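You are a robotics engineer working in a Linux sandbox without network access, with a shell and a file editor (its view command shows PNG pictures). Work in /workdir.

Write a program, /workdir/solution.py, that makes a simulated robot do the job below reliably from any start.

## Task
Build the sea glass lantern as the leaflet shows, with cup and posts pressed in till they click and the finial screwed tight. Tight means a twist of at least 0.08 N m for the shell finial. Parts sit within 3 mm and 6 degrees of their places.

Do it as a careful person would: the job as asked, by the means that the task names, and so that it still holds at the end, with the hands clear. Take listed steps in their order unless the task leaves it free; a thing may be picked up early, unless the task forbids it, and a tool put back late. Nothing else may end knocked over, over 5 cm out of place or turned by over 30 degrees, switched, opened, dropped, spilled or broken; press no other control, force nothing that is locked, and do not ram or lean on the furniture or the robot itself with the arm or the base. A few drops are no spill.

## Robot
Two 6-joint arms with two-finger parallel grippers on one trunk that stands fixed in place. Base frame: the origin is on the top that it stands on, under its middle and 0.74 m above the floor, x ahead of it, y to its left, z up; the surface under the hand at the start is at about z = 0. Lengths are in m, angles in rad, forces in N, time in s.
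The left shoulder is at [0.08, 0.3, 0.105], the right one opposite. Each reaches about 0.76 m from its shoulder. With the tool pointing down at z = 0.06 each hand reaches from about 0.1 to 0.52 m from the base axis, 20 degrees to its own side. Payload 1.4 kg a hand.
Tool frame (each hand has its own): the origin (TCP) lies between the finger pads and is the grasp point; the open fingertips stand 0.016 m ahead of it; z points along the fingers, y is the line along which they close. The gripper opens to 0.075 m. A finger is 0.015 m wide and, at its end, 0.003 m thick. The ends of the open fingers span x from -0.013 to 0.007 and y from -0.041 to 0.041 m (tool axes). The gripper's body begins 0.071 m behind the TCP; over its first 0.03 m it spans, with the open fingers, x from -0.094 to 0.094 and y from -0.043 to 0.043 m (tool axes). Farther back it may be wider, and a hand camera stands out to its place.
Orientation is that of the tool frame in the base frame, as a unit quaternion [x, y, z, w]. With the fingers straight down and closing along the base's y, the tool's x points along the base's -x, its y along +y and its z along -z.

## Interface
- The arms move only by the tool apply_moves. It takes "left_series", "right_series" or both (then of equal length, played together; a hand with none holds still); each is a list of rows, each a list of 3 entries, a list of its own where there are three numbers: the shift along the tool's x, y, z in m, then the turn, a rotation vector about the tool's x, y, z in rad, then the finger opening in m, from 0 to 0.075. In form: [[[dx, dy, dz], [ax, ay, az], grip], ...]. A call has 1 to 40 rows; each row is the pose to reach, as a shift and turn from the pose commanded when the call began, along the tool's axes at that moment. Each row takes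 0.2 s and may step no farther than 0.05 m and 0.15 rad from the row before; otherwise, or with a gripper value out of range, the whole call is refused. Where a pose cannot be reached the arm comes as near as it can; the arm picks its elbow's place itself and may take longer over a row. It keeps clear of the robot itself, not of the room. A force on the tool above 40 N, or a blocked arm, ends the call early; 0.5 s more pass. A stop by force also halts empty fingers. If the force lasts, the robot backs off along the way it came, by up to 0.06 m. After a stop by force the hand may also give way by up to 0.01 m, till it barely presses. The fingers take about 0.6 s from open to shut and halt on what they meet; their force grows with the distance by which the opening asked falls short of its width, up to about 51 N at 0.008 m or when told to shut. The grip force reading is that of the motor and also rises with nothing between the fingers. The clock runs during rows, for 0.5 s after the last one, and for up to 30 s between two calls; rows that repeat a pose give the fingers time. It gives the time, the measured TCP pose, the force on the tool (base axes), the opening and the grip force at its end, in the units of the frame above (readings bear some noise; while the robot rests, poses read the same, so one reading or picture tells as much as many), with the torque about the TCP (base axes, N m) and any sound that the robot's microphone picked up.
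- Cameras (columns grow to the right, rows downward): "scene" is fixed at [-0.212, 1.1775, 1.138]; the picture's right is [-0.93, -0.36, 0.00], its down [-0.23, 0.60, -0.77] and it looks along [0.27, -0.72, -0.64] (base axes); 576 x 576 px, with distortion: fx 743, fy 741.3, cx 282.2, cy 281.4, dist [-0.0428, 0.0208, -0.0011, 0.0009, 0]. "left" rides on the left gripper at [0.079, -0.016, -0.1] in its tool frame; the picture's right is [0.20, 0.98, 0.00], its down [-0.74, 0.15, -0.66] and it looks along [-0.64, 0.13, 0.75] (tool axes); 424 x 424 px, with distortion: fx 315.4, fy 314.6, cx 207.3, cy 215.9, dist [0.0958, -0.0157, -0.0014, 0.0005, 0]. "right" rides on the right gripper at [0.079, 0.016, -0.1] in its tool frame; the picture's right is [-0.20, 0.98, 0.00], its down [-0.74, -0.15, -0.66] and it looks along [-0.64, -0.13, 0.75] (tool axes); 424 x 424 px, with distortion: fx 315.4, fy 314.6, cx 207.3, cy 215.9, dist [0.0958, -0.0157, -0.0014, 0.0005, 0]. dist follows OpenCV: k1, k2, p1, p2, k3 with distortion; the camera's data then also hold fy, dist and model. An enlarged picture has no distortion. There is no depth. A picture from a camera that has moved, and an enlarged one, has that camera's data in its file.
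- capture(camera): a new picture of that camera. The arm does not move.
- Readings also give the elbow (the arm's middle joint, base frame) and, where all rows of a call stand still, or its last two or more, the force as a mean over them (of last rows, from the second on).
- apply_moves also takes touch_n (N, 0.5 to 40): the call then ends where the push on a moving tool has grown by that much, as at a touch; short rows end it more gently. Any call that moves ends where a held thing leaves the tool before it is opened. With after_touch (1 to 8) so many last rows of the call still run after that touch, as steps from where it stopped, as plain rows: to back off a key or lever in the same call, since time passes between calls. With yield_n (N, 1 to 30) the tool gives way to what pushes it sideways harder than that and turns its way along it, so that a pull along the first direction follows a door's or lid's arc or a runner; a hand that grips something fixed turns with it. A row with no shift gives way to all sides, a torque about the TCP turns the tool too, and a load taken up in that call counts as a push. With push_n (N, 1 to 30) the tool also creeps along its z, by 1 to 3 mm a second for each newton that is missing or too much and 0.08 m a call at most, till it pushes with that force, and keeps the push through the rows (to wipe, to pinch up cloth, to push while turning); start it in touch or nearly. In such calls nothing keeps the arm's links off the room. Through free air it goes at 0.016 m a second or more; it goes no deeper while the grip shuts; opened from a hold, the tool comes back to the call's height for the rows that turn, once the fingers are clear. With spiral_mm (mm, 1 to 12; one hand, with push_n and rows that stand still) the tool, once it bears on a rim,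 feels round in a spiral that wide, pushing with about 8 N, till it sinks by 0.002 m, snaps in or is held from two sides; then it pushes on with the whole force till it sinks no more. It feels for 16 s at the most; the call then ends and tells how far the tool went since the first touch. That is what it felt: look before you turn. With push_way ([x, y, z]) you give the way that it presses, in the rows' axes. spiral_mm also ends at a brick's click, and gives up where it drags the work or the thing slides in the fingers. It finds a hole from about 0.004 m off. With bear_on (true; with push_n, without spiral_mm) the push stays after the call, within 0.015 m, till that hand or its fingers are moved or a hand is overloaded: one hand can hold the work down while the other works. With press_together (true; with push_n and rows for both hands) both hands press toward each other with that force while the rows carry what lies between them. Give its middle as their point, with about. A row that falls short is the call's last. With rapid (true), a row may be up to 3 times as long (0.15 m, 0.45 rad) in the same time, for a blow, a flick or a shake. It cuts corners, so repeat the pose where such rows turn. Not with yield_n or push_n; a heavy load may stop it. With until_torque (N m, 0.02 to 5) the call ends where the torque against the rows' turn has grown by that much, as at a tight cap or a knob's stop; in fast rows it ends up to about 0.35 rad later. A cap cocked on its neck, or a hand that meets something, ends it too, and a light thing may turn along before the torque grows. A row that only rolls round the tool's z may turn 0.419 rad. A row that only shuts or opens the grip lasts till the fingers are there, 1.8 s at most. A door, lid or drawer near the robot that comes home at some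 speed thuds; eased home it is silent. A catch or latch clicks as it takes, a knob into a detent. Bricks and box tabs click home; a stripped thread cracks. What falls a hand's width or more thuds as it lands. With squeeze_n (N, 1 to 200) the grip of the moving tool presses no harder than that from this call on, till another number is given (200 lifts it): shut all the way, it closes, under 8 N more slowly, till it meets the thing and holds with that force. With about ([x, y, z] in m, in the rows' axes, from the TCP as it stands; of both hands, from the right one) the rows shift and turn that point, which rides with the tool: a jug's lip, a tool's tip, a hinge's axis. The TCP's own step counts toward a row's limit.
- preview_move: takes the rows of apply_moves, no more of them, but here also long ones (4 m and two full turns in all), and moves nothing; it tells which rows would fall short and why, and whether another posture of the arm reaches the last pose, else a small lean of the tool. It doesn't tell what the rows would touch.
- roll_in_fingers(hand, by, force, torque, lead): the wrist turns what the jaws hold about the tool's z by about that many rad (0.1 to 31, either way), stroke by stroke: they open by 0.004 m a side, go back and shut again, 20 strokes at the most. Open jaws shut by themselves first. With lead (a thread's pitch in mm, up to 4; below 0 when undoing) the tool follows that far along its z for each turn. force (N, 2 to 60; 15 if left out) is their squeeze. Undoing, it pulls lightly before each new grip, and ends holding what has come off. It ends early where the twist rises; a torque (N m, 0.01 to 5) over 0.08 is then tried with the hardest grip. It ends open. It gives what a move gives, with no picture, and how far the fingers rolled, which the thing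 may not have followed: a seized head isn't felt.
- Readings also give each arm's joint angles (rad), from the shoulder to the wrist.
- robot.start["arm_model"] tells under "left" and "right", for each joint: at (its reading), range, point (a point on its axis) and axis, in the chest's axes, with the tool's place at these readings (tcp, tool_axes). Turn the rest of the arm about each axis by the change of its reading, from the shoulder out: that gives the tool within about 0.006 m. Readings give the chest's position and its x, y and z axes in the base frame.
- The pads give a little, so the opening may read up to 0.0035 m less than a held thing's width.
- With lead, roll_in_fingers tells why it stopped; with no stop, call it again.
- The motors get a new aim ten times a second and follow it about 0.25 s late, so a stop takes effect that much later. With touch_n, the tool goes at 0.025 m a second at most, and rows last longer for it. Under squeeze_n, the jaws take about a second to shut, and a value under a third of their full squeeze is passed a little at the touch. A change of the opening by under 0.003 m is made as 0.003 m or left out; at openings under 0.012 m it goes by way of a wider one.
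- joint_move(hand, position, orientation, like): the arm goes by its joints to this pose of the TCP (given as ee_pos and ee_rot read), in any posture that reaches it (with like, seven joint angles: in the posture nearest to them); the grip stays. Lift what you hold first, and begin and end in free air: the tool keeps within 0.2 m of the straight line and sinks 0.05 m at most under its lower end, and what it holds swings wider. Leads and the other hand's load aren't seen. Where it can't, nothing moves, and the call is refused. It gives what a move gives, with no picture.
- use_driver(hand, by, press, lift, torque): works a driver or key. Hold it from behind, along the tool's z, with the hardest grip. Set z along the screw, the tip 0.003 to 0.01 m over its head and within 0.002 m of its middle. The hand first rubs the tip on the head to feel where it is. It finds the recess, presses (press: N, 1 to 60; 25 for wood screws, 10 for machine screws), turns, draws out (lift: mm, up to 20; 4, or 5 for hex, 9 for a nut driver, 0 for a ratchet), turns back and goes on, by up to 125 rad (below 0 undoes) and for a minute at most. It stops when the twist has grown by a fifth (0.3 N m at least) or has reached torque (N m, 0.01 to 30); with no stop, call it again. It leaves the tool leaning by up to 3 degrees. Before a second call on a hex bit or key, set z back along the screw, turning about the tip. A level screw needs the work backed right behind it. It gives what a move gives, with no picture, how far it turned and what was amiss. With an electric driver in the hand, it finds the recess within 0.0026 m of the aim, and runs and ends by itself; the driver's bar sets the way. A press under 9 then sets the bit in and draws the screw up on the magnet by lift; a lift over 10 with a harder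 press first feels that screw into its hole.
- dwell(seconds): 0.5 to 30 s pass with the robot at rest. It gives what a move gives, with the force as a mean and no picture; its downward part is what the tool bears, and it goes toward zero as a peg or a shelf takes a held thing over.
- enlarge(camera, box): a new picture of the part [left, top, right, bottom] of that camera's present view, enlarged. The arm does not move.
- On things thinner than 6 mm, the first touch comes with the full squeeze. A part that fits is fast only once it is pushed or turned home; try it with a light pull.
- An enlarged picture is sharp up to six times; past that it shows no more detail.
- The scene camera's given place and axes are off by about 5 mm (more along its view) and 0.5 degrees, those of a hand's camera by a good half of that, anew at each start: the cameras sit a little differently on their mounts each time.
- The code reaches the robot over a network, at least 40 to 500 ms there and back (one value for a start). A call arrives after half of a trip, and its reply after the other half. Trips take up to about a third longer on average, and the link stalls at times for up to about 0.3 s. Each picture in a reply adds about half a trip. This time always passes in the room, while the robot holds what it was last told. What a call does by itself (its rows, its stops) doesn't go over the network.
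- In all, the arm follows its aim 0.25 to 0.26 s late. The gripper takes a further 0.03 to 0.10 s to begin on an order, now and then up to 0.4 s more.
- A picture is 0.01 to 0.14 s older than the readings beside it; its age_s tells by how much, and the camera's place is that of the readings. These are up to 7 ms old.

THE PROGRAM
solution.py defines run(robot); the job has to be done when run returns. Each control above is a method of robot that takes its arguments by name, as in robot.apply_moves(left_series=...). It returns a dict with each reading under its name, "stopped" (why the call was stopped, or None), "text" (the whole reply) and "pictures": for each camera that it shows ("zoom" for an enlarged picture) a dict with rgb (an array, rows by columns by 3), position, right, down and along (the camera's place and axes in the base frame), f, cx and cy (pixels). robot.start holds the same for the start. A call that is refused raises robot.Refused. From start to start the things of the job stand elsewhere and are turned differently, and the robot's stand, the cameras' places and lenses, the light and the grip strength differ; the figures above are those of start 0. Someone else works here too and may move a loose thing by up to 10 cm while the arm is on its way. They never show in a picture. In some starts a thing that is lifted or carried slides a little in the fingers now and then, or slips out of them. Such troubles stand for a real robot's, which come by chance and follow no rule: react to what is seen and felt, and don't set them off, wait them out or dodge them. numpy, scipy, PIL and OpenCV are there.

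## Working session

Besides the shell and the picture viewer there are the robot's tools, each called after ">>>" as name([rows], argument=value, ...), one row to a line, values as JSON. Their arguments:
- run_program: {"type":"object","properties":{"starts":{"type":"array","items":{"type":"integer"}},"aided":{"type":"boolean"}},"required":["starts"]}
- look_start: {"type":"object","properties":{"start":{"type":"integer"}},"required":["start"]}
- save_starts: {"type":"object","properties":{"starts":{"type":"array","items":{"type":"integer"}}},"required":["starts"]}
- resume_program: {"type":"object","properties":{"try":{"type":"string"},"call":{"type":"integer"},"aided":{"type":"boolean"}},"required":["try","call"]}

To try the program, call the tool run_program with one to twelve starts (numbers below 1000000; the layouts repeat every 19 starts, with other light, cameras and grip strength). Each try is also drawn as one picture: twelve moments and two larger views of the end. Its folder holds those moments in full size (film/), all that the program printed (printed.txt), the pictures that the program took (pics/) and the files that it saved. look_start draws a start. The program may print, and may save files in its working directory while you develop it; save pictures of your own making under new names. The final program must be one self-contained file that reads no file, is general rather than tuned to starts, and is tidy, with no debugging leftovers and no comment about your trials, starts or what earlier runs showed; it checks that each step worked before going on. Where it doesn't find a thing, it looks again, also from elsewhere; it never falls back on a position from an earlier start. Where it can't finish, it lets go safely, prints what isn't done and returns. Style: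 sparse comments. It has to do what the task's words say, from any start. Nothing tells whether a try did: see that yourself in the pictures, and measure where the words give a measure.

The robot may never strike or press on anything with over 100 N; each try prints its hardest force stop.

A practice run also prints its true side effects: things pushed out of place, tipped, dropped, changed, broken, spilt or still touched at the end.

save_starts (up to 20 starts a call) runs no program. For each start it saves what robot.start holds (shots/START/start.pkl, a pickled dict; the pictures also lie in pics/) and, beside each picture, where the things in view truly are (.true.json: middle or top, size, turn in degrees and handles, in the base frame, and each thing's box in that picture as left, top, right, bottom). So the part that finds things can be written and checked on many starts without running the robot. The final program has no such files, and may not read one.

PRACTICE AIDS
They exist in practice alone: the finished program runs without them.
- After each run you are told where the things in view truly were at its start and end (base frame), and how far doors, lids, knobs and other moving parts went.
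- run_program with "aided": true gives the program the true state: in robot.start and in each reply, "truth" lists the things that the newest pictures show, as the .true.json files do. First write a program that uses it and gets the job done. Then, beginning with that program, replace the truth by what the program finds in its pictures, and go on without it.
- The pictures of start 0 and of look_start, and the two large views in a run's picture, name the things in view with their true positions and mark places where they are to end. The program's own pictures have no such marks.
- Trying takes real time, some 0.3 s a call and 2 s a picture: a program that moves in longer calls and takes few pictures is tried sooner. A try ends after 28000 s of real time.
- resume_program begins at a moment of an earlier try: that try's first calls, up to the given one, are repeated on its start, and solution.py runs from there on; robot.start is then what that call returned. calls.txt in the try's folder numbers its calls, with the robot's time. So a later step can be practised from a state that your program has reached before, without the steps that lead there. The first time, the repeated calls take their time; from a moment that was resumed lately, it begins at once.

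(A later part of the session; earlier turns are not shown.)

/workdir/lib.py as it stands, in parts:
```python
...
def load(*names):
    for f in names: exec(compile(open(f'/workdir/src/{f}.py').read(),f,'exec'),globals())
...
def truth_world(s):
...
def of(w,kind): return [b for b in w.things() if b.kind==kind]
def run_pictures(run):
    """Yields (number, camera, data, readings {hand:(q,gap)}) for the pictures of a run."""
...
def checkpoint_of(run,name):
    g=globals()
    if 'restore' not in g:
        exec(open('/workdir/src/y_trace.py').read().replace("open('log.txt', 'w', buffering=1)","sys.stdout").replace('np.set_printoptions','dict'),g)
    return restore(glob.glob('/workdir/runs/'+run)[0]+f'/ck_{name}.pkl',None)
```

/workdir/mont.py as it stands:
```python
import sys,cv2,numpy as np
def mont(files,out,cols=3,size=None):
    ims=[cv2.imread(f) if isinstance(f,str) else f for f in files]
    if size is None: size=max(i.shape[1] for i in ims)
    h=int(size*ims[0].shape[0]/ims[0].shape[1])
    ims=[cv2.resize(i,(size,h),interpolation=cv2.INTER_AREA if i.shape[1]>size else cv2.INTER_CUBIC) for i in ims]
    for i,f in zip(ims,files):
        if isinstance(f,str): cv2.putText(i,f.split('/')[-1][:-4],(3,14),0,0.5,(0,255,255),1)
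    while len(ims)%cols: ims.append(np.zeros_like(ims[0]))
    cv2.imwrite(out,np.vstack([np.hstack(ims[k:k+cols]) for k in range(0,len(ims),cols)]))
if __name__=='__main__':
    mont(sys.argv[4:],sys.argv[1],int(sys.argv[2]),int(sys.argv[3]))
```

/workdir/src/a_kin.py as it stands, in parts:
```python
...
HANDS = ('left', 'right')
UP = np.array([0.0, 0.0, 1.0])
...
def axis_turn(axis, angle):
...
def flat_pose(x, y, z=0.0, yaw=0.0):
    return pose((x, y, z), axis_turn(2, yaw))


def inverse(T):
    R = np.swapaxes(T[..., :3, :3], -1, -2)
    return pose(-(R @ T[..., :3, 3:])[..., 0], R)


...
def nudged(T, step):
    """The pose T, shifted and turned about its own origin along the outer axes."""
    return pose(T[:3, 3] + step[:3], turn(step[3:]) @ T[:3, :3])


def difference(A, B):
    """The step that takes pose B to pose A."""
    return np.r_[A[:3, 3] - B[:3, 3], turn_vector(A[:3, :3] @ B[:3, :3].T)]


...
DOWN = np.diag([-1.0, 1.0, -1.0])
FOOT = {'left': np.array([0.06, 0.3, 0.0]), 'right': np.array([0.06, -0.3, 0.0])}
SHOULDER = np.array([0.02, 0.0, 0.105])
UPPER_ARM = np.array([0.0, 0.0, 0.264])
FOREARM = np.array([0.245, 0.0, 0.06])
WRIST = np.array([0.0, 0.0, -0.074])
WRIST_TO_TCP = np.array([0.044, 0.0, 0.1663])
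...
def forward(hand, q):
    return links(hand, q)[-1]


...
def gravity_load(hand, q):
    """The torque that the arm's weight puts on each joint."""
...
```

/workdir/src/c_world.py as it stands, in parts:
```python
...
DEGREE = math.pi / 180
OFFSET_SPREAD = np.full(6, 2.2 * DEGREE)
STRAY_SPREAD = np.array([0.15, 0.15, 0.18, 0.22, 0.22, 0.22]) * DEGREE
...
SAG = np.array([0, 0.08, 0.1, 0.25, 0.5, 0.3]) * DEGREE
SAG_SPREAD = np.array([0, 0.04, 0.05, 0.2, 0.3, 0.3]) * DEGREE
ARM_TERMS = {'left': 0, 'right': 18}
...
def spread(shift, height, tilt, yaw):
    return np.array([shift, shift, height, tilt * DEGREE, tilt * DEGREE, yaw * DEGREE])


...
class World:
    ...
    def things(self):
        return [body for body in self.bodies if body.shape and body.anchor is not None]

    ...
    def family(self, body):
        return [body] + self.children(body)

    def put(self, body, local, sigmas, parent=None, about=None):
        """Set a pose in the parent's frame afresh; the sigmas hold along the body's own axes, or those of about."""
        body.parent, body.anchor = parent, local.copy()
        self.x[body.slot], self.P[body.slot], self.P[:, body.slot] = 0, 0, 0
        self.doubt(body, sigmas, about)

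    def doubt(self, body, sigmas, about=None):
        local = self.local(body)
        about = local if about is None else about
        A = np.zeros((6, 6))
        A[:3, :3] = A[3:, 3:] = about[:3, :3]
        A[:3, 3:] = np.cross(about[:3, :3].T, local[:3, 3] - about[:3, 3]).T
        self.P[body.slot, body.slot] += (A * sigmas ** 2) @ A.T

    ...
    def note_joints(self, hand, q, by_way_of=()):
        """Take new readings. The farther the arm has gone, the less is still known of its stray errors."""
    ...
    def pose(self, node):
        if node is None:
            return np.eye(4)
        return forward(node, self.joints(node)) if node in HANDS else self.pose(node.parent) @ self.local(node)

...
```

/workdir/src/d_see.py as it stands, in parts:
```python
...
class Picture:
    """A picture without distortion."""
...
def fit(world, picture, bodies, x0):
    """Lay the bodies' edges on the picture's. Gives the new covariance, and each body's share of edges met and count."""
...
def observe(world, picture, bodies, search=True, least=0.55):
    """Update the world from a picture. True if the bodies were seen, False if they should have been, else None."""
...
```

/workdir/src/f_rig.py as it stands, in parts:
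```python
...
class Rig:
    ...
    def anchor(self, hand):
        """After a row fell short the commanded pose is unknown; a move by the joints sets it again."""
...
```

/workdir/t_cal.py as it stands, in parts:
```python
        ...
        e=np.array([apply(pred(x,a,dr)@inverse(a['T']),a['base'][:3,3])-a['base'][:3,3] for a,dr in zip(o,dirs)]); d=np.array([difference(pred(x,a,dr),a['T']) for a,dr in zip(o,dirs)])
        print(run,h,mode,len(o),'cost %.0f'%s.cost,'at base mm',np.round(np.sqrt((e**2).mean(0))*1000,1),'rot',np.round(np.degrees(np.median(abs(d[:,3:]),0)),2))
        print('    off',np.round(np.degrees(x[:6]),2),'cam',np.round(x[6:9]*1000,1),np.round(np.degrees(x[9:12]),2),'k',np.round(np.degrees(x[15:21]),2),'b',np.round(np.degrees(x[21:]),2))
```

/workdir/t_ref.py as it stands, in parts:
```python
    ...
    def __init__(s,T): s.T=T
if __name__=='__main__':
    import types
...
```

```bash
cd /workdir; for s in 0 2 6 7; do echo "== $s"; grep -v "down to\|calibrate" runs/012_start$s/log.txt | tail -9 | cut -c1-220; done; echo; grep -h anchored runs/012*/log.txt; echo == 9; tail -45 runs/012_start9/log.txt | cut -c1-150
```

```text
== 0
 198    seated [ 0.29  0.65  0.23 -3.06 -0.85  1.94] [-0.5, -2.0, 5.1]
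 201    see 33 left base 0.97 n486 s3 OK
 202    see 34 scene base 0.97 n372 s3 OK
 202    verify [-0.28  1.03  0.44  4.    3.33  2.11]
 202    truth ([0.218, 0.043, 0.062], [0.037, 0.087], 63.0, 0) mine [222.16  40.84  37.43]
 203 CHECKPOINT candle call 116
 203 take post left tilt 14 [-0.29  0.25  1.61  1.04  0.06  0.25]
 205    see 35 left post block 0.36 n777 s14 NO
 205 FAILED the post was not where it should be
== 2
 150    seated [ 0.21  0.03  0.69 -0.67 -2.15 -3.77] [2.6, 1.7, 6.5]
 153    see 27 right base 0.96 n492 s2 OK
 154    see 28 scene base 0.95 n546 s2 OK
 155    verify [ 0.27 -0.31  0.28 -1.6   7.22  2.53]
 155    truth ([0.204, -0.104, 0.062], [0.037, 0.087], -142.0, 0) mine [ 207.31 -101.44   37.68]
 155 CHECKPOINT candle call 93
 155 take post left tilt 10 [-0.29  0.23  1.63  1.11  0.03  0.14]
 157    see 29 left post block 0.48 n747 s10 NO
 157 FAILED the post was not where it should be
== 6
  92    see 18 right base 0.91 n399 s2 OK
  94    see 19 right base 0.99 n346 s1 OK
 101    miss [ 0.22  0.08 -1.33 -0.08 -4.62  1.94] gap 14.2 49.9
 117    see 20 right base 0.94 n413 s1 OK
 118    see 21 scene base 0.99 n283 s24 OK
 118 base missed by [ 3.21 15.72  0.01  0.07  0.13  6.73]
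 120 take cup right tilt 15 [0.57 0.8  1.1  0.98 0.02 0.06]
 123    see 22 right cup 0.44 n354 s23 NO
 123 FAILED the cup was not where it should be
== 7
 114 base missed by [ -3.38 -14.8    0.02   0.32   0.26 -13.47]
 115 take cup left tilt 10 [-0.65  0.79  1.13  1.06 -0.02 -0.1 ]
 117    see 22 left cup 0.58 n327 s9 OK
 119    see 23 left cup 0.74 n334 s10 OK
 123    miss [ 0.59 -0.86  2.06  3.82  3.47  4.23] gap 46.4 34.4
 125    hover [-1.25  0.53  1.36  1.09 -0.01 -0.06] tilt 10
 128    see 24 left cup 0.93 n254 s7 OK
 128    sight left [None, True] [ 3.88 -1.59 16.27 32.11 11.55 10.21]
 128 FAILED the base was not where it should be

  96    anchored [  1.59  -6.02   1.77 -10.86  -1.42  -5.09]
  96    anchored [-4.15  2.51 -5.14 -4.11  9.11  3.67]
  87    anchored [ 1.24 -6.4   2.28 -8.92  0.56 -9.91]
   9    anchored [  2.9    1.03   8.3  -12.62   7.79 -10.19]
  86    anchored [ 2.51  0.81  1.15  5.96 -6.35 -9.4 ]
  87    anchored [-1.02  1.05 -4.37  5.95  2.73  2.75]
  75    anchored [ 5.94 -1.65 -5.63 -5.79 -5.09 -1.53]
== 9
 224 take post right tilt 40 [0.85 0.71 1.04 0.74 0.27 0.34]
 229    see 40 right post block 0.87 n667 s7 OK
 231    see 41 right post block 0.89 n649 s2 OK
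 235    miss [ 5.09 -0.96  1.91 -4.48  8.84  2.66] gap 19.5 53.0
 238    hover [ 0.45 -0.36  2.17  0.72 -0.32 -0.41] tilt 39
 247    see 42 right base 0.88 n141 s5 OK
 247    see 42 right post 0.93 n309 s2 OK
 247    sight right [True, True] [-1.2   2.38 31.82 13.08 18.66  0.57]
 251    see 43 right base 1.00 n29 s1 OK
 251    see 43 right post 0.86 n225 s2 OK
 251    sight right [True, True] [  1.45  -0.95  17.63 -10.54 -16.66   5.2 ]
 256    before [-0.98  0.79 17.09  2.38  0.06  0.59]
 257    down to 12.0 [ 0.02 -1.16 13.92 -1.06 -0.62  4.55] [-0.5, 0.2, 4.0]
 259    down to 8.0 [ 0.54 -0.88 13.46 -3.3  -8.67  4.32] [-4.1, -1.8, 7.7]
 265    see 44 right base 0.97 n30 s0 OK
 265    see 44 right post 0.90 n232 s0 OK
 265    sight right [True, True] [-0.37  1.98 18.39 -0.74  0.42  4.48]
 269    before [-1.67  1.08 14.83 -1.81  5.89  2.15]
 270    down to 12.0 [ 0.2   0.64 14.54 -1.91 -0.42  2.12] [-0.3, 0.1, 4.7]
 272    down to 8.0 [ 0.58 -0.01 14.24 -0.86 -8.52  0.9 ] [-3.3, -0.5, 8.7]
 277    see 45 right base 1.00 n36 s0 OK
 278    see 45 right post 0.89 n223 s0 OK
 278    sight right [True, True] [-1.19 -1.6  17.5  -2.94  2.44  1.5 ]
 282    before [-0.53 -0.37 15.61  1.15  2.36  2.21]
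 283    down to 12.0 [ 0.47 -0.31 15.24 -3.65 -5.58  3.24] [1.9, 0.8, 5.8]
 285    down to 8.0 [  0.57  -0.62  14.87  -2.41 -10.11   1.67] [-0.5, 0.6, 10.9]
 291    see 46 right base 1.00 n33 s0 OK
 291    see 46 right post 0.92 n227 s0 OK
 291    sight right [True, True] [ 0.92 -0.38 17.83 -0.15  2.08  0.46]
 294    before [ 0.52 -0.01 15.56 -2.83 -3.92  5.23]
 296    down to 12.0 [ 0.49  0.13 15.18 -2.97 -5.76  4.42] [-2.9, -0.8, 4.7]
 297    down to 8.0 [ 0.32  0.45 14.68 -1.23 -5.86  5.22] [-2.1, -0.2, 11.5]
 303    see 47 right base 1.00 n32 s2 OK
 303    see 47 right post 0.88 n223 s0 OK
 303    sight right [True, True] [-1.02  0.88 15.53 -3.02  5.13  2.03]
 308    before [ 1.29  2.73 16.37 -0.3  -2.78  0.86]
 309    down to 12.0 [ 2.65  3.44 15.98  6.24 -5.3  -0.45] [0.7, 2.6, 3.8]
 311    down to 8.0 [  4.2    3.65  15.72   4.09 -22.32   0.48] [-1.8, -0.5, 10.3]
 316    see 48 right base 0.97 n39 s0 OK
 316    see 48 right post 0.88 n234 s0 OK
 316    sight right [True, True] [-0.32  3.28 16.83 -0.62 22.38  4.96]
 320    before [ 2.57  2.77 16.86  1.26 -5.33 -0.45]
 322    down to 12.0 [ 2.57  2.89 16.56 -1.03 -5.24  0.48] [-2.7, -2.3, 5.8]
 323    down to 8.0 [  5.6    3.78  15.82  -0.81 -20.34  -0.9 ] [-2.8, -0.6, 12.2]
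 325 FAILED the post would not go into its place
```

```bash
cd /workdir && python3 -c "
from mont import mont
mont(['runs/012_start0/s035.jpg','runs/012_start2/s029.jpg','runs/012_start6/s022.jpg','runs/012_start7/s024.jpg','runs/012_start9/s042.jpg','runs/012_start9/s044.jpg'],'pics/v.png',3,480)"; grep -h CUT runs/012_start0/log.txt | cut -c1-300; grep "see\|calib" runs/012_start0/log.txt | cut -c1-100 | head -70
```

```text
 112    call 32 left CUT stopped in row 5 (left hand): the force on the tool passed its limit at 40 N (the readings are from after the stop); the commanded pose is now the measured one stops so far: 1, the hardest at 40 N / stopped in row 5 (left hand): the force on the tool passed its limit at 40 N
  11    see 0 left base 1.00 n240 s3 OK
  11    see 0 left roof 0.93 n149 s1 OK
  11    see 0 left post block 0.68 n53 s25 OK
  11 calibrate left [ -5.74  -5.44   7.89 -25.94  -3.39 -26.94]
  17    see 1 left base 0.95 n166 s1 OK
  17    see 1 left frame 0.97 n70 s9 OK
  18    see 1 left post block 0.58 n545 s17 OK
  18 calibrate left [  3.21  -2.13  -0.45 -12.75 -15.88   3.12]
  22    see 2 left base 0.93 n136 s11 OK
  22    see 2 left frame 0.92 n299 s5 OK
  23    see 2 left post block 0.58 n539 s27 OK
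  23 calibrate left [  0.66  -1.44   4.15 -19.77 -11.31   5.89]
  28    see 3 left base 0.98 n224 s2 OK
  28    see 3 left roof 0.94 n33 s3 OK
  28 calibrate left [ 0.66 -0.44  0.86 -0.46  7.28 -0.28]
  33    see 4 left base 0.97 n258 s2 OK
  34    see 4 left roof 0.97 n121 s1 OK
  34    see 4 left post block 0.60 n219 s47 OK
  34 calibrate left [ -0.1    0.51   0.67  -0.53 -12.34   2.06]
  39    see 5 left frame 0.95 n337 s6 OK
  39 calibrate left [ 0.08 -0.44  1.36 -4.79 -2.24  5.76]
  42    see 6 left base 1.00 n243 s1 OK
  42    see 6 left roof 0.97 n37 s1 OK
  42    see 6 left frame 0.95 n120 s4 OK
  42    see 6 left post block 0.63 n309 s17 OK
  42 calibrate left [ 0.54 -0.08  0.65 -0.35 -7.05  4.23]
  46    see 7 left base 0.95 n222 s4 OK
  46    see 7 left roof 0.92 n127 s1 OK
  46    see 7 left post block 0.30 n73 s31 NO
  46 calibrate left [ 1.14  0.19  2.08 -4.39 -7.54  1.73]
  50    see 8 left frame 0.90 n300 s6 OK
  50 calibrate left [ 1.5  -0.27  0.91 -3.85 -6.3   5.51]
  57    see 9 right base 1.00 n257 s3 OK
  58    see 9 right roof 0.89 n36 s10 OK
  58    see 9 right frame 0.87 n233 s2 OK
  58 calibrate right [  6.83  -0.99   0.39 -28.09 -30.06  18.34]
  64    see 10 right base 0.97 n228 s3 OK
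  64    see 10 right roof 0.96 n106 s1 OK
  64    see 10 right frame 0.82 n49 s1 OK
  64    see 10 right pane block 0.84 n38 s2 OK
  64    see 10 right post block 0.50 n290 s9 NO
  64 calibrate right [ 0.33  0.73  4.64  9.02 -6.6  -6.45]
  67    see 11 right roof 0.93 n230 s8 OK
  67 calibrate right [ 0.7   1.17  4.69 10.38 -6.01 -5.19]
  73    see 12 right base 0.97 n237 s3 OK
  73    see 12 right frame 0.90 n193 s1 OK
  73    see 12 right post block 0.47 n495 s15 NO
  73 calibrate right [ 0.76  1.39 -1.65  2.96 -0.91 -1.08]
  76    see 13 right base 0.95 n281 s6 OK
  76    see 13 right frame 0.98 n96 s1 OK
  76 calibrate right [ 0.77  0.63  0.6   4.33 -2.85 -3.69]
  79    see 14 right base 1.00 n146 s2 OK
  79    see 14 right roof 0.96 n219 s5 OK
  79    see 14 right frame 0.91 n69 s0 OK
  79    see 14 right post block 0.49 n315 s12 NO
  79 calibrate right [-0.31  0.68 -0.09  3.15 -0.44  2.21]
  83    see 15 right base 0.99 n230 s9 OK
  83    see 15 right frame 0.98 n182 s1 OK
  84    see 15 right post block 0.37 n179 s53 NO
  84 calibrate right [  3.04  -1.21   2.     8.34 -13.83  -6.81]
  86    see 16 right base 0.96 n214 s3 OK
  86    see 16 right roof 0.94 n64 s6 OK
  87    see 16 right frame 0.97 n126 s1 OK
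  87    see 16 right post block 0.58 n549 s28 OK
  87 calibrate right [-1.18 -0.72 -1.04  1.5  -7.71  3.13]
  92    see 17 right base 0.99 n134 s1 OK
  93    see 17 right roof 0.93 n224 s0 OK
  93    see 17 right frame 0.97 n114 s0 OK
  93    see 17 right post block 0.57 n189 s35 OK
  93 calibrate right [-0.01 -0.23 -0.08 -4.87 -0.06 -0.38]
```

View /workdir/pics/v.png

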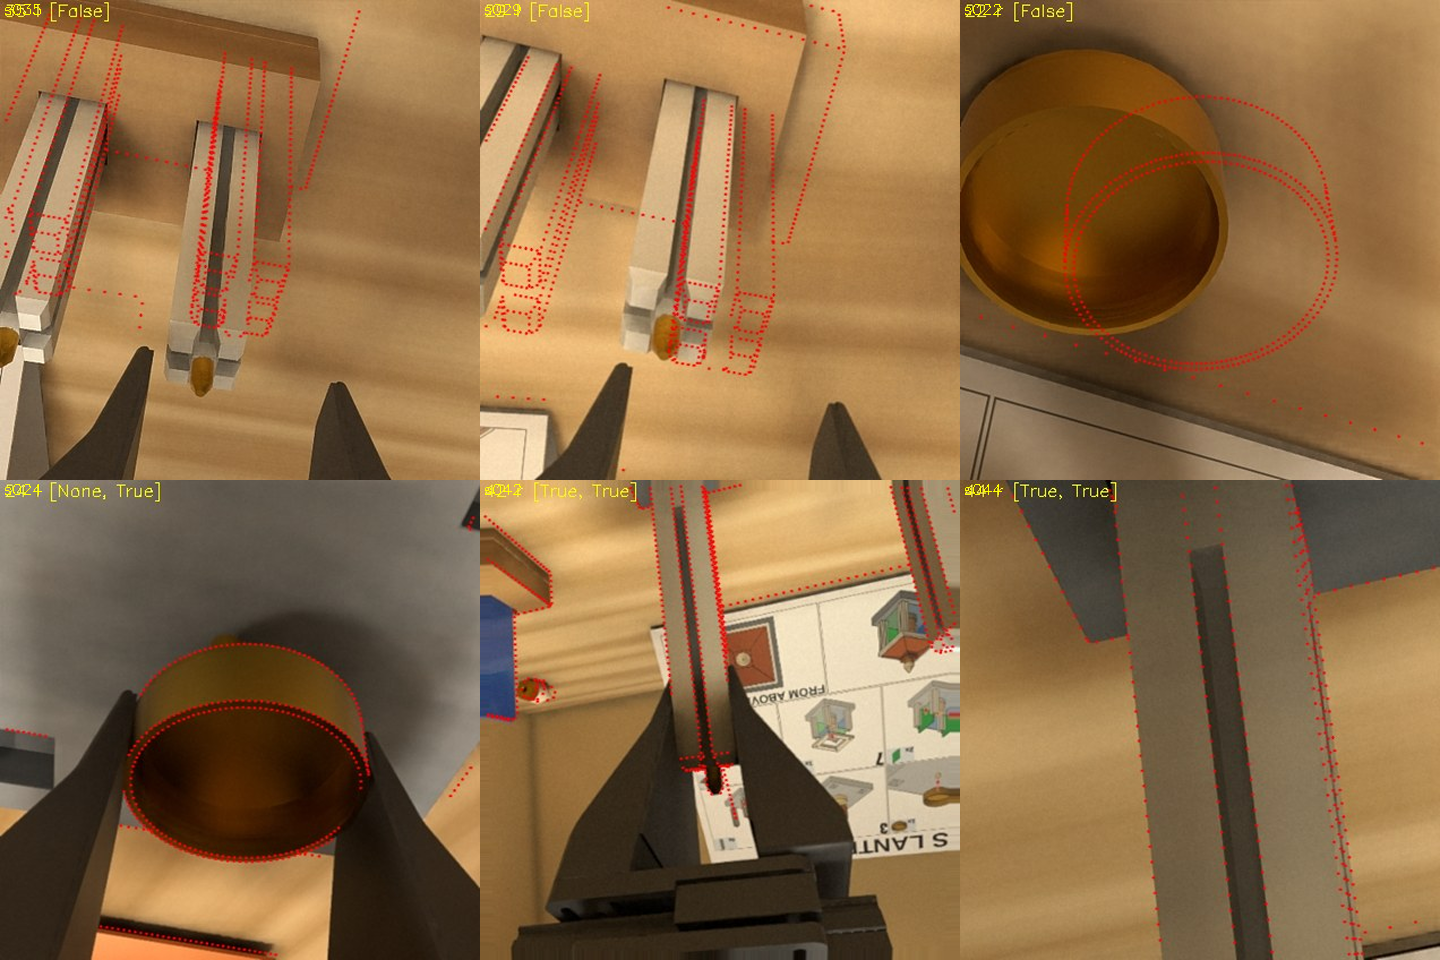

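```bash
cd /workdir && grep "see\|calib" runs/012_start6/log.txt | cut -c1-100 | awk '{printf "%s | ", $0} /calib/{print ""}' | sed 's/  */ /g' | cut -c1-260; echo; grep -n CUT -B12 -A8 runs/012_start0/log.txt | cut -c1-160
```

```text
 10 see 0 left base 0.99 n241 s13 OK | 10 see 0 left roof 1.00 n59 s2 OK | 10 see 0 left pane block 0.81 n69 s1 OK | 10 calibrate left [ -7.35 -8.71 11.6 -114.15 -13.02 4.88] | 
 16 see 1 left base 0.94 n205 s11 OK | 16 see 1 left post block 0.97 n79 s13 OK | 16 calibrate left [ 3.86 -4.83 1.89 -20.83 -27.61 -3.19] | 
 21 see 2 left frame 0.93 n323 s19 OK | 21 calibrate left [ -0.84 1.49 -1.28 -7.79 -10.74 13.43] | 
 25 see 3 left base 0.99 n211 s23 OK | 25 see 3 left post block 0.96 n28 s3 OK | 25 calibrate left [-5.93 1.96 5.86 8.23 14.24 10.8 ] | 
 29 see 4 left base 0.96 n205 s18 OK | 29 see 4 left pane block 0.95 n79 s10 OK | 29 calibrate left [ 0.73 -0.64 -2.18 -12.33 -6.88 10.89] | 
 34 see 5 left frame 0.97 n285 s11 OK | 34 see 5 left post block 0.95 n322 s10 OK | 34 calibrate left [ 1.14 3.86 0.51 12.9 -15.72 5.29] | 
 38 see 6 left base 0.94 n204 s7 OK | 38 see 6 left roof 0.92 n87 s4 OK | 38 see 6 left pane block 0.98 n167 s12 OK | 38 calibrate left [-1.21 -1.07 2.44 -1.95 -3.67 1.7 ] | 
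 42 see 7 left base 0.94 n196 s4 OK | 42 calibrate left [ 1.67 1.02 -0.44 4.73 -2.29 7.01] | 
 45 see 8 left frame 0.86 n354 s5 OK | 45 calibrate left [ 0.62 1.53 0.67 3.25 -3.52 8.33] | 
 52 see 9 right base 0.99 n266 s5 OK | 52 see 9 right frame 0.90 n67 s3 OK | 52 see 9 right post block 0.92 n209 s17 OK | 52 calibrate right [ 15.69 -8.39 -0.96 -43.77 -22.43 -33.19] | 
 58 see 10 right base 0.98 n272 s5 OK | 58 calibrate right [ 0.34 -2.13 1.65 -7.86 9.71 -16.05] | 
 62 see 11 right base 0.97 n105 s7 OK | 62 see 11 right roof 0.94 n221 s12 OK | 62 calibrate right [ 0.04 -1.4 1.08 -18.93 -7.97 -11.25] | 
 65 see 12 right base 0.98 n233 s5 OK | 66 see 12 right post block 0.91 n273 s6 OK | 66 calibrate right [-0.68 1.49 2.88 12.25 -9.54 0.87] | 
 69 see 13 right base 0.99 n208 s8 OK | 70 see 13 right roof 0.96 n27 s9 OK | 70 calibrate right [-0.21 0.04 4.2 4.68 -5.28 -5.66] | 
 72 see 14 right roof 0.93 n234 s14 OK | 72 calibrate right [-0.04 1.1 -0.02 4.5 -7.96 -2.56] | 
 76 see 15 right base 0.93 n236 s4 OK | 77 see 15 right frame 0.93 n130 s1 OK | 77 see 15 right post block 0.95 n209 s12 OK | 77 calibrate right [ 1.36 -0.11 0.31 0.24 1.96 -5.04] | 
 80 see 16 right base 1.00 n258 s1 OK | 80 see 16 right post block 0.89 n357 s12 OK | 80 calibrate right [-0.15 -0.55 -0.21 0.79 2.72 -1.3 ] | 
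 83 see 17 right roof 0.96 n207 s1 OK | 83 see 17 right pane block 0.96 n198 s12 OK | 83 calibrate right [ 0.2 0.03 -0.65 -2.97 -2.8 3.47] | 
 92 see 18 right base 0.91 n399 s2 OK | 94 see 19 right base 0.99 n346 s1 OK | 117 see 20 right base 0.94 n413 s1 OK | 118 see 21 scene base 0.99 n283 s24 OK | 123 see 22 right cup 0.44 n354 s23 NO | 

65-  87 calibrate right [-1.18 -0.72 -1.04  1.5  -7.71  3.13]
66-  92    see 17 right base 0.99 n134 s1 OK
67-  93    see 17 right roof 0.93 n224 s0 OK
68-  93    see 17 right frame 0.97 n114 s0 OK
69-  93    see 17 right post block 0.57 n189 s35 OK
70-  93 calibrate right [-0.01 -0.23 -0.08 -4.87 -0.06 -0.38]
71-  96    anchored [  1.59  -6.02   1.77 -10.86  -1.42  -5.09]
72-  97 base from [217.73  46.67] by [  0.     0.    -0.08  -1.71   1.04 314.81]
73-  97 take base left tilt 0 [-1.3   0.38  1.74  1.02  0.   -0.23]
74- 100    see 18 left base 0.98 n223 s2 OK
75- 102    see 19 left base 0.99 n189 s2 OK
76- 110    miss [ 0.02 -0.54 -0.25 -2.39  0.39  1.31] gap 14.4 50.7
77: 112    call 32 left CUT stopped in row 5 (left hand): the force on the tool passed its limit at 40 N (the readings are from after the stop); the commanded p
78- 121    see 20 left base 1.00 n230 s0 OK
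79- 122    see 21 scene base 1.00 n265 s7 OK
80- 122 base missed by [  4.41  -7.48  -0.02  -1.01  -0.69 -46.26]
81- 124 take cup right tilt 10 [ 0.61  0.85  1.02  1.1  -0.   -0.01]
82- 129    see 22 right cup 0.94 n343 s11 OK
83- 131    see 23 right cup 0.98 n330 s2 OK
84- 135    miss [ 1.94  0.67  2.93 -2.26  6.81 -1.51] gap 46.4 40.6
85- 137    hover [ 1.12  0.42  1.52  1.03 -0.01 -0.03] tilt 10
```

View /workdir/runs/012_start0/film.png

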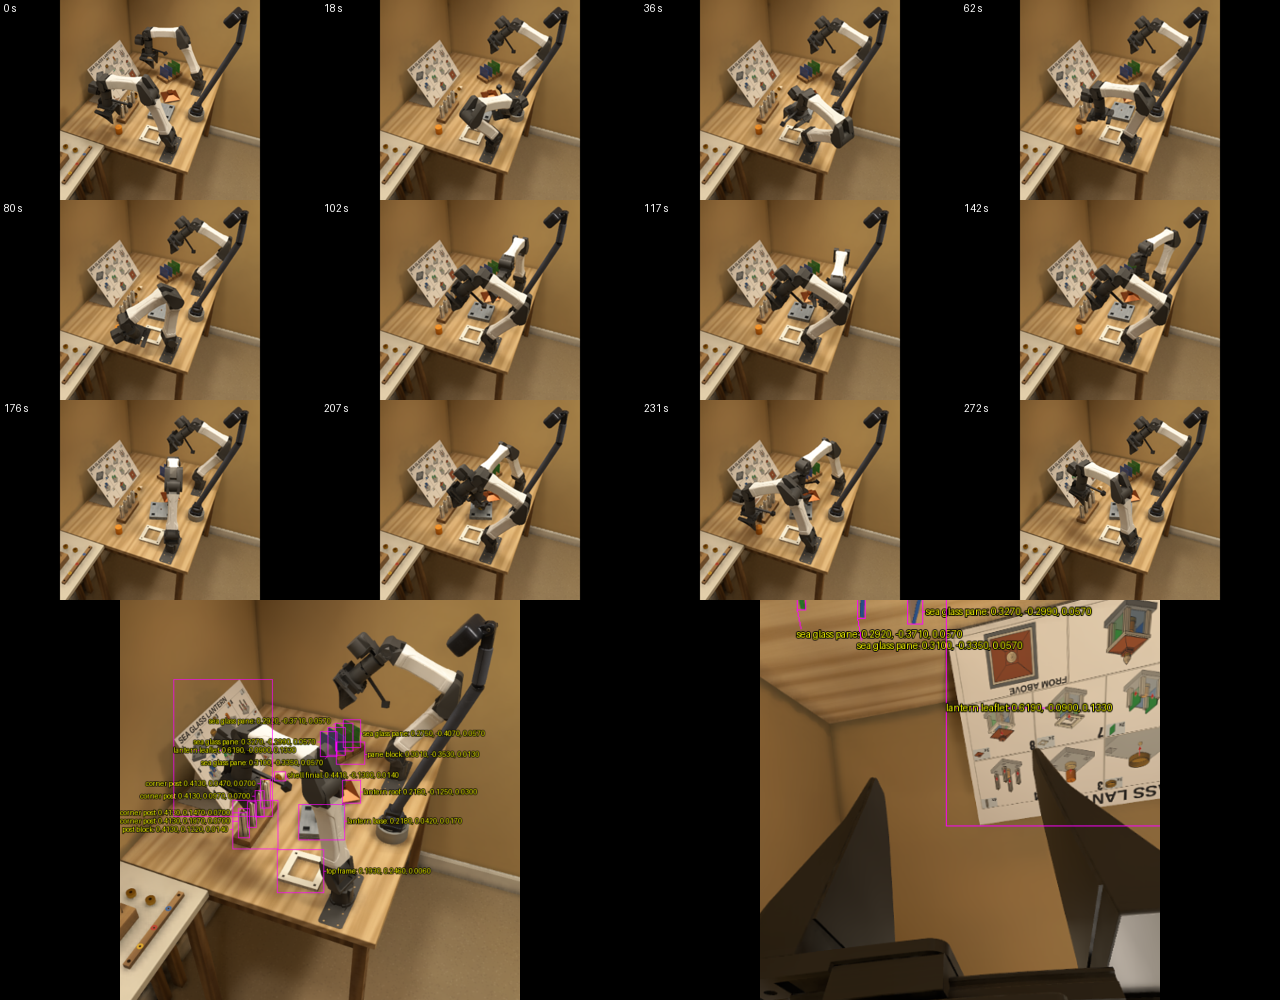

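```bash
cd /workdir && cat > t_calls.py <<'EOF'
import sys
exec(open('lib.py').read())
np.set_printoptions(precision=1,suppress=True,linewidth=170)
C=pickle.load(open(glob.glob('runs/'+sys.argv[1])[0]+'/calls.pkl','rb'))
for i in range(int(sys.argv[2]),min(int(sys.argv[3])+1,len(C)+1)):
    c=C[i-1]; h=c['hand']; T=forward(h,c['q'])
    print(i,h[0],'t%.0f'%c['clock'],T[:3,3]*1000,'lag',difference(forward(h,c['aim']),T)*1000,'F',np.array(c['F']),'M',np.array(c['M'])*10,'gap %.1f'%(c['gap']*1000),c['options'] or '')
EOF
python3 t_calls.py 012_start0 26 38; for s in 6 7 9; do grep -m1 "miss " runs/012_start$s/log.txt; done;  python3 t_calls.py 012_start6 26 36; python3 -c "
exec(open('lib.py').read())
k=checkpoint_of('012_start0','cup'); w=k.world
for h in HANDS: print(h, w.x[ARM_TERMS[h]:][:18].reshape(3,6)/DEGREE, w.x[w.cameras[h].slot]*1000)
"
```

```text
26 r t147 [ 262.8 -294.7  272.5] lag [  1.   -0.1   5.3   7.7 -17.8 -10.7] F [-1.2  1.3 -1.7] M [ 0.   0.7 -0.1] gap 75.0 
27 l t153 [155.   11.8  99.6] lag [-0.2 -4.2 -0.9 -1.3  4.9 -8.6] F [ 0.6  2.5 -1.2] M [0.3 0.1 0.2] gap 26.4 
28 l t156 [156.9   8.6  64.1] lag [ 0.1  1.2 -4.6  8.6  6.3  8.8] F [-0.8  0.   1. ] M [ 0.6  0.2 -0.4] gap 26.4 
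29 l t158 [154.7   7.2  36.8] lag [-1.6  1.4 -7.4 12.5  4.5 -0.9] F [ 1.  -0.7  3.8] M [-0.9 -0.2 -0.2] gap 26.4 
30 l t160 [156.3  10.1  34. ] lag [ 2.5  2.5 -7.5 14.  -0.8 -1.6] F [-1.  -0.7  5. ] M [-6.9 -2.2 -0.1] gap 26.2 
31 l t166 [157.6  10.1  34.2] lag [ 1.2  2.5 -7.7 16.7  2.3 -7.2] F [-0.7 -2.   5.4] M [-0.7 -0.9  0. ] gap 14.4 {'squeeze_n': 200}
32 l t168 [157.6   1.5  34.9] lag [0. 0. 0. 0. 0. 0.] F [ 0.9 -7.2  1.7] M [ 3.5 -0.9  0.8] gap 11.6 
33 l t169 [166.7  -5.3  34.6] lag [ 4.6  0.1  0.1 13.2 -1.6 93. ] F [-3.1  1.8  0.9] M [ 2.1 -1.9 -6.3] gap 11.6 
34 l t171 [176.  -10.9  34.5] lag [ 2.   4.3  0.1 31.4  4.3 97.2] F [-0.3 -2.4  0. ] M [ 0.  -1.3 -7.8] gap 11.6 
35 l t172 [175.7 -12.   34.5] lag [ 0.3  1.1  0.   4.5 -0.7  9.9] F [ 1.2 -5.3  2. ] M [ 2.9  0.2 -0.1] gap 11.6 
36 l t174 [175.3 -11.8  34.5] lag [ 0.7  0.9 -0.   4.5 -0.7  9.9] F [ 0.7 -2.5  0.8] M [0.3 0.4 0.4] gap 26.4 
37 l t176 [175.5  -6.9  96.5] lag [  2.7  -4.5   6.7 -21.   -9.8   8. ] F [ 0.   0.4 -2.6] M [-0.5  0.3  0.2] gap 26.4 
38 l t182 [258.2 303.5 267.9] lag [ -4.    0.3  -3.5 -11.4  -2.2  15.4] F [ 0.9 -1.2  2.9] M [ 0.   0.6 -0.3] gap 26.4 
 101    miss [ 0.22  0.08 -1.33 -0.08 -4.62  1.94] gap 14.2 49.9
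  99    miss [ 1.37  0.88 -1.96 -6.59  0.55 -0.62] gap 11.3 59.0
  85    miss [ 0.06  0.74 -1.19  1.13 -0.35 -0.33] gap 11.5 53.1
26 r t139 [208.5  57.8 100.5] lag [-2.   1.  -2.5 -9.  -3.2  0.6] F [-1.4 -6.1 -0.8] M [0.5 0.3 0.4] gap 26.4 
27 r t142 [208.3  58.1  65.5] lag [ -1.9  -0.9  -7.5 -12.6  -4.7   1.2] F [-1.3 -3.3  1.3] M [-0.1  0.6  0.5] gap 26.4 
28 r t144 [207.5  57.8  34.8] lag [ -0.8  -0.7  -6.7 -14.7  -3.9  11.3] F [0.1 0.4 2.5] M [ 0.  -0.2 -0.4] gap 26.4 
29 r t150 [208.4  57.4  34.7] lag [ -1.7  -0.3  -6.6 -13.3   1.6   9.7] F [1.2 1.9 3.6] M [0.  0.  0.1] gap 14.2 {'squeeze_n': 200}
30 r t156 [220.6  20.9  34.5] lag [ -0.9 -17.3  -1.4 -69.4  -5.9  46.3] F [2.3 7.8 1.3] M [-3.   3.6 -4.6] gap 11.6 
31 r t158 [220.7  18.9  34.5] lag [  -1.7  -28.4   -1.5 -119.3   -7.2   44.3] F [0.5 3.9 0.5] M [ 2.3  3.  -4.9] gap 11.6 
32 r t159 [220.7  17.7  34.2] lag [  -3.1  -38.4   -0.9 -165.9   -8.7   39.4] F [2.4 8.3 0.7] M [ 2.4  5.5 -4.7] gap 11.6 
33 r t161 [222.4  19.5  34.2] lag [ -1.7  -1.8  -0.  -10.4   2.5   5.8] F [-0.2 -3.1  0.1] M [ 0.1  1.7 -2.2] gap 11.6 
34 r t162 [222.8  19.4  34.3] lag [ -2.1  -1.7  -0.1 -10.4   2.5   5.8] F [-0.4 -0.3  0.1] M [ 0.4 -0.6 -0.3] gap 25.4 
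35 r t164 [223.2  13.8  95.6] lag [ 0.7 -0.1  6.6 13.6 -7.9 -1.7] F [-1.4  0.2 -3.2] M [ 0.1 -0.5 -0.4] gap 25.4 
36 r t170 [450.7 -27.5  91.6] lag [  3.   -1.2  -2.5  -4.7  -0.9 -13.4] F [-5.2 -2.8 -1. ] M [0.2 0.  0.6] gap 71.9 
left [[-1.4229  0.1233 -0.9051 -1.9917  0.8568 -0.4976]
 [ 0.0067 -0.0042  0.0013  0.0092  0.0075  0.017 ]
 [ 0.      0.0346  0.1108  0.1996  0.0034  0.3   ]] [ 1.4381  0.9149 -2.4214 -1.0037 -5.9787 -0.6346]
right [[-1.1446  0.0843 -0.6169  0.4959 -0.3633  2.5856]
 [ 0.0335 -0.0073  0.0541  0.1006 -0.2471  0.1905]
 [ 0.      0.0315  0.1281  0.2641  0.1703  0.3   ]] [ 0.1429  0.4319  0.7376 -1.984  -0.6979 -1.0461]
```

```bash
cd /workdir && df -h . | tail -1; du -sh runs/012_start16; ls runs/012_start6/pics | sed -n '1,14p' | tr '\n' ' '; cat > t_rep6.py <<'EOF'
exec(open('lib.py').read())
np.set_printoptions(precision=1,suppress=True,linewidth=170)
w=truth_world(6)
for b in w.things():
    if b.parent is None and b.kind!='leaflet': w.put(b,w.pose(b),spread(float(sys.argv[1]),.0002,.1,1.5),about=flat_pose(*w.pose(b)[:3,3]))
T0={b:w.pose(b) for b in w.things()}
for n,cam,d,state in run_pictures('012_start6'):
    for h,(q,g) in state.items():
        if not np.allclose(q,w.q[h]): w.note_joints(h,q)
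        w.gap[h]=g
    p=Picture(cam,d)
    if n in(20,21): continue
    if n<20:
        for k in ('base','roof','frame','pane block','post block'):
            for b in of(w,k): observe(w,p,w.family(b))
    else:
        b=of(w,'cup')[0]; w.doubt(b,spread(.02,0,0,0)); print(observe(w,p,[b]),w.last,difference(w.pose(b),T0[b])*1000)
    if n in(8,17,19):
        for b in w.things():
            if b.kind in('base','roof','frame','pane block','post block'): print(n,b.kind,difference(w.pose(b),T0[b])*1000)
        for h in HANDS: print(h, (w.x[ARM_TERMS[h]:][:18].reshape(3,6)/DEGREE).round(2).tolist(), w.x[w.cameras[h].slot]*1000)
EOF
python3 t_rep6.py 0.004; python3 t_rep6.py 0.0005
```

```text
/dev/vda        252G  2.2G   79G   3% /
94M	runs/012_start16
000_left.json 000_left.png 000_right.json 000_right.png 000_scene.json 000_scene.png 006_scene.json 006_scene.png 010_left.json 010_left.png 014_left.json 014_left.png 017_left.json 017_left.png 8 base [ 14.1  -2.   -0.   -0.9   3.1 -21.8]
8 frame [21.1 -1.2  0.1  0.8  2.3 -8.4]
8 roof [  9.4  -0.1   0.3   0.6   1.  -13.4]
8 pane block [ 7.9 -3.9 -0.2  0.9 -1.3 -7.9]
8 post block [ 18.6  -3.2  -0.2  -0.4   1.1 -15.1]
left [[-1.18, -0.34, 0.19, -4.85, 1.06, 2.62], [0.08, 0.05, -0.1, -0.16, 0.2, 0.13], [0.0, 0.06, 0.06, -0.18, -0.12, 0.3]] [ 2.2 -1.4 -4.5  1.6 -3.4 -0.6]
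right [[0.0, 0.0, 0.0, 0.0, 0.0, 0.0], [0.0, 0.0, 0.0, 0.0, 0.0, 0.0], [0.0, 0.08, 0.1, 0.25, 0.5, 0.3]] [0. 0. 0. 0. 0. 0.]
17 base [  7.7  -9.8   0.   -0.9   4.6 -50. ]
17 frame [ 24.2  -6.2   0.1   0.3   2.7 -39.5]
17 roof [ -2.4  -5.8   0.3   1.5   1.9 -36.4]
17 pane block [ -6.3 -15.1  -0.2   0.9  -1.3 -34. ]
17 post block [ 19.6 -13.1  -0.2  -0.    1.8 -38. ]
left [[-2.78, -0.18, -0.08, -4.65, 1.07, 2.68], [0.01, -0.01, -0.01, 0.0, 0.02, 0.02], [0.0, 0.05, 0.06, -0.22, -0.06, 0.3]] [ 2.3 -1.2 -3.8  1.6 -3.3 -0.6]
right [[-2.27, 0.34, -0.9, 2.61, -1.75, -0.09], [-0.09, -0.01, 0.06, 0.04, 0.08, -0.03], [0.0, 0.04, 0.1, 0.54, 0.26, 0.3]] [-1.8  1.5 -1.1  8.4  1.5 -0.5]
19 base [  7.7  -9.9   0.   -0.7   4.2 -50.2]
19 frame [ 24.2  -6.2   0.1   0.3   2.7 -39.9]
19 roof [ -2.4  -5.8   0.4   1.4   2.4 -36.2]
19 pane block [ -6.4 -15.4  -0.3   0.2  -1.2 -34. ]
19 post block [ 19.7 -13.3  -0.2   0.    1.7 -38.2]
left [[-2.8, -0.17, -0.11, -4.64, 1.06, 2.68], [0.01, -0.01, -0.01, 0.0, 0.02, 0.02], [0.0, 0.05, 0.06, -0.22, -0.05, 0.3]] [ 2.3 -1.1 -3.7  1.6 -3.3 -0.6]
right [[-2.29, 0.36, -0.84, 2.53, -1.8, -0.09], [-0.3, -0.02, -0.05, -0.0, -0.22, 0.02], [0.0, 0.03, 0.1, 0.53, 0.2, 0.3]] [-1.7  1.3 -1.2  8.6  0.9 -0.5]
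None ('base', np.float64(0.9120603015075377), np.int64(398), np.float64(6.87160911744935)) [0. 0. 0. 0. 0. 0.]
True ('cup', np.float64(0.943217665615142), np.int64(317), np.float64(3.1763518785225595)) [  3.5 -19.6  -0.   -0.1   0.1   0.4]
8 base [ 1.1  1.3  0.  -0.4  2.5 -8.8]
8 frame [3.1 1.1 0.2 0.2 3.1 4.2]
8 roof [-0.8  0.2  0.3  0.3  0.5  2.9]
8 pane block [-0.3  0.  -0.2 -0.8 -0.8 13.8]
8 post block [ 1.   0.3 -0.2 -4.4  3.  -1.4]
left [[-0.82, 1.26, 2.27, -8.01, 1.74, 2.54], [-0.27, 0.06, -0.21, -0.2, -0.38, 0.36], [0.0, 0.02, 0.07, -0.55, 0.47, 0.3]] [  5.7  -1.9 -22.7   9.   -8.1   0.3]
right [[0.0, 0.0, 0.0, 0.0, 0.0, 0.0], [0.0, 0.0, 0.0, 0.0, 0.0, 0.0], [0.0, 0.08, 0.1, 0.25, 0.5, 0.3]] [0. 0. 0. 0. 0. 0.]
17 base [ -0.5   0.5   0.1  -0.9   2.5 -12.9]
17 frame [3.2 1.  0.1 0.5 2.5 1.5]
17 roof [-2.1  0.2  0.2  2.1  1.   5.2]
17 pane block [-1.6 -0.7 -0.3 -0.5 -1.3 12.3]
17 post block [ 1.8 -0.3  0.  -4.   2.1  0.5]
left [[-1.01, 1.54, 2.45, -8.3, 1.72, 2.54], [-0.0, 0.0, -0.0, -0.0, -0.0, 0.0], [0.0, -0.01, 0.06, -0.58, 0.3, 0.3]] [  5.7  -1.9 -23.8  10.5  -7.4   0.5]
right [[-0.62, 1.12, -1.84, 2.65, -1.7, 0.33], [-0.12, 0.06, 0.22, 0.07, 0.15, -0.09], [0.0, 0.02, 0.1, 0.66, 0.12, 0.3]] [-1.6  3.4  0.3 13.6  3.8 -2.1]
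19 base [ -0.7   0.5   0.1  -0.3   1.8 -13.7]
19 frame [3.3 1.  0.1 0.6 2.4 0.7]
19 roof [-2.6  0.6  0.1  1.9  0.2  3.2]
19 pane block [-2.1 -1.1 -0.3 -1.3 -1.4 10.3]
19 post block [ 1.8 -0.3  0.  -3.9  2.  -0.3]
left [[-1.06, 1.57, 2.51, -8.39, 1.73, 2.52], [-0.0, 0.0, -0.0, -0.0, -0.0, 0.0], [0.0, -0.01, 0.06, -0.59, 0.22, 0.3]] [  5.6  -1.9 -24.1  10.3  -7.    0.5]
right [[-0.63, 0.84, -1.64, 2.6, -1.79, 0.29], [-0.39, -0.08, -0.14, 0.03, -0.29, 0.05], [0.0, 0.02, 0.1, 0.67, 0.01, 0.3]] [-2.2  2.4  1.  12.9  4.  -1.9]
None ('base', np.float64(0.9481268011527377), np.int64(347), np.float64(11.582341064699376)) [0. 0. 0. 0. 0. 0.]
True ('cup', np.float64(0.9276729559748428), np.int64(318), np.float64(4.334825160736936)) [-1.3 -5.5 -0.  -0.3 -0.3 -0.3]
```

```bash
cd /workdir && cat > t_rel.py <<'EOF'
# measured body-in-camera poses (with covariance) for the calibration pictures of runs
exec(open('lib.py').read())
import copy
out={}
for run in sys.argv[2:]:
    s=int(run.split('start')[1]); w=truth_world(s)
    for b in w.things():
        if b.parent is None and b.kind!='leaflet': w.put(b,w.pose(b),spread(.006,.0002,.1,2.5),about=flat_pose(*w.pose(b)[:3,3]))
    T0={b.kind:w.pose(b) for b in w.things()}; obs=[]; mounts={h:w.cameras[h].anchor for h in HANDS}
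    for n,cam,d,state in run_pictures(run):
        if n>17: break
        for h,(q,g) in state.items():
            if not np.allclose(q,w.q[h]): w.note_joints(h,q)
            w.gap[h]=g
        p=Picture(cam,d)
        for k in ('base','roof','frame','pane block','post block'):
            for b in of(w,k):
                if observe(w,p,w.family(b),least=0.8) and w.last[2]>120:
                    x,P,a=w.x.copy(),w.P.copy(),b.anchor.copy()
                    T=w.pose(b); w.P[:]=0; w.P+=np.eye(len(x))*1e-14; w.put(b,T,spread(.02,.02,8,8))
                    P2,sh,c=fit(w,p,w.family(b),w.x)
                    E=w.pose(w.cameras[cam]); C=P2[b.slot,b.slot]; A=np.kron(np.eye(2),E[:3,:3].T)
                    obs.append(dict(n=n,hand=cam,q=w.q[cam].copy(),play=w.play[cam].copy(),kind=k,rel=inverse(E)@w.pose(b),C=A@C@A.T,f=p.f))
                    w.x,w.P,b.anchor=x,P,a
    out[run]=dict(obs=obs,T0=T0,mounts=mounts); print(run,len(obs))
pickle.dump(out,open(sys.argv[1],'wb'))
EOF
python3 t_rel.py rel_a.pkl 012_start0 012_start2 012_start6 011_start4 & python3 t_rel.py rel_b.pkl 012_start7 012_start9 012_start16; wait
cat > t_bundle.py <<'EOF'
exec(open('lib.py').read())
from scipy.optimize import least_squares
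np.set_printoptions(precision=1,suppress=True,linewidth=190)
D={**pickle.load(open('rel_a.pkl','rb')),**pickle.load(open('rel_b.pkl','rb'))}
KINDS=('base','roof','frame','pane block','post block')
def fk(hand,q,e):
    R0=axis_turn(2,q[0]); R1=R0@axis_turn(1,q[1]); R2=R1@axis_turn(1,q[2]-np.pi/2); R3=R2@axis_turn(1,q[3]-np.pi/2); R4=R3@axis_turn(0,q[4]); R5=R4@axis_turn(2,q[5])@DOWN
    p=R0@SHOULDER+R1@(UPPER_ARM+e['l'][0]*UP)+R2@(FOREARM+np.array([e['l'][1],0,0]))+R3@WRIST+R5@WRIST_TO_TCP
    return nudged(pose(FOOT[hand]),e['foot'])@pose(p,R5)
def solve_run(run,S,ts=0.0004):
    d=D[run]; names=list(S); sizes=[len(S[k]) for k in names]; sig=np.concatenate([S[k] for k in names]); m=len(sig)
    def un(z): return dict(zip(names,np.split(z*sig,np.cumsum(sizes)[:-1])))
    pre=[]
    for o in d['obs']:
        pre.append(np.linalg.inv(np.linalg.cholesky(o['C']+np.diag([.0007]*3+[.003]*3)**2)))
    ns=sorted({o['n'] for o in d['obs']})
    def res(z):
        E={h:un(z[i*m:(i+1)*m]) for i,h in enumerate(HANDS)}; th=z[2*m:2*m+15].reshape(5,3)*(ts,ts,max(.006,ts*5)); r=[z]
        st=z[2*m+15:].reshape(-1,6)*STRAY_SPREAD*0.7
        for o,L in zip(d['obs'],pre):
            h=o['hand']; e=E[h]; q=o['q']; q=q+e['off']+(SAG+e['sag'])*gravity_load(h,q)+o['play']+e['gain']*(q-[0,0.3,1.5,0.7,0,0])+st[ns.index(o['n'])]
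            eye=fk(h,q,e)@nudged(d['mounts'][h],e['cam']); t=th[KINDS.index(o['kind'])]
            T=nudged(d['T0'][o['kind']],np.r_[t[:2],0,0,0,t[2]]); rel=inverse(eye)@T; rel[2,3]*=1+e['f'][0]
            r.append(L@difference(o['rel'],rel))
        return np.concatenate(r)
    s=least_squares(res,np.zeros(2*m+15+6*len(ns)),max_nfev=8)
    return s,[un(s.x[i*m:(i+1)*m]) for i in range(2)],s.x[2*m:2*m+15].reshape(5,3)*(ts,ts,max(.006,ts*5))
tiny=1e-6
BASE=dict(off=OFFSET_SPREAD,sag=SAG_SPREAD+tiny,cam=spread(.003,.006,.3,.3),l=np.full(2,tiny),foot=np.full(6,tiny),f=np.full(1,tiny),gain=np.full(6,tiny))
if __name__=='__main__':
  for run in sys.argv[1:]:
    run=[k for k in D if k.endswith('start'+run)][0]
    for name,extra in [('base',{}),('len',dict(l=np.full(2,.005))),('foot',dict(foot=spread(.005,.005,1,0)+tiny)),('f',dict(f=np.full(1,.03))),('gain',dict(gain=np.full(6,.02))),('sag',dict(sag=SAG_SPREAD*4+tiny))]:
        s,E,th=solve_run(run,{**BASE,**extra})
        print(run,name,'cost %.0f'%(2*s.cost),'n',len(D[run]['obs']),*[(e[k]*1000) for e in E for k in (extra or ['off','cam'])],flush=True)
EOF
timeout 560 python3 t_bundle.py 6 0 > b1.txt & timeout 560 python3 t_bundle.py 2 7 > b2.txt; wait; cat b1.txt b2.txt
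```

```text
Traceback (most recent call last):
  File "/workdir/t_rel.py", line 23, in <module>
    obs.append(dict(n=n,hand=cam,q=w.q[cam].copy(),play=w.play[cam].copy(),kind=k,rel=inverse(E)@w.pose(b),C=A@C@A.T,f=p.f))
                                   ~~~^^^^^
KeyError: 'scene'
Traceback (most recent call last):
  File "/workdir/t_rel.py", line 23, in <module>
    obs.append(dict(n=n,hand=cam,q=w.q[cam].copy(),play=w.play[cam].copy(),kind=k,rel=inverse(E)@w.pose(b),C=A@C@A.T,f=p.f))
                                   ~~~^^^^^
KeyError: 'scene'
Traceback (most recent call last):
  File "/workdir/t_bundle.py", line 4, in <module>
    D={**pickle.load(open('rel_a.pkl','rb')),**pickle.load(open('rel_b.pkl','rb'))}
                     ~~~~^^^^^^^^^^^^^^^^^^
FileNotFoundError: [Errno 2] No such file or directory: 'rel_a.pkl'
Traceback (most recent call last):
  File "/workdir/t_bundle.py", line 4, in <module>
    D={**pickle.load(open('rel_a.pkl','rb')),**pickle.load(open('rel_b.pkl','rb'))}
                     ~~~~^^^^^^^^^^^^^^^^^^
FileNotFoundError: [Errno 2] No such file or directory: 'rel_a.pkl'
```

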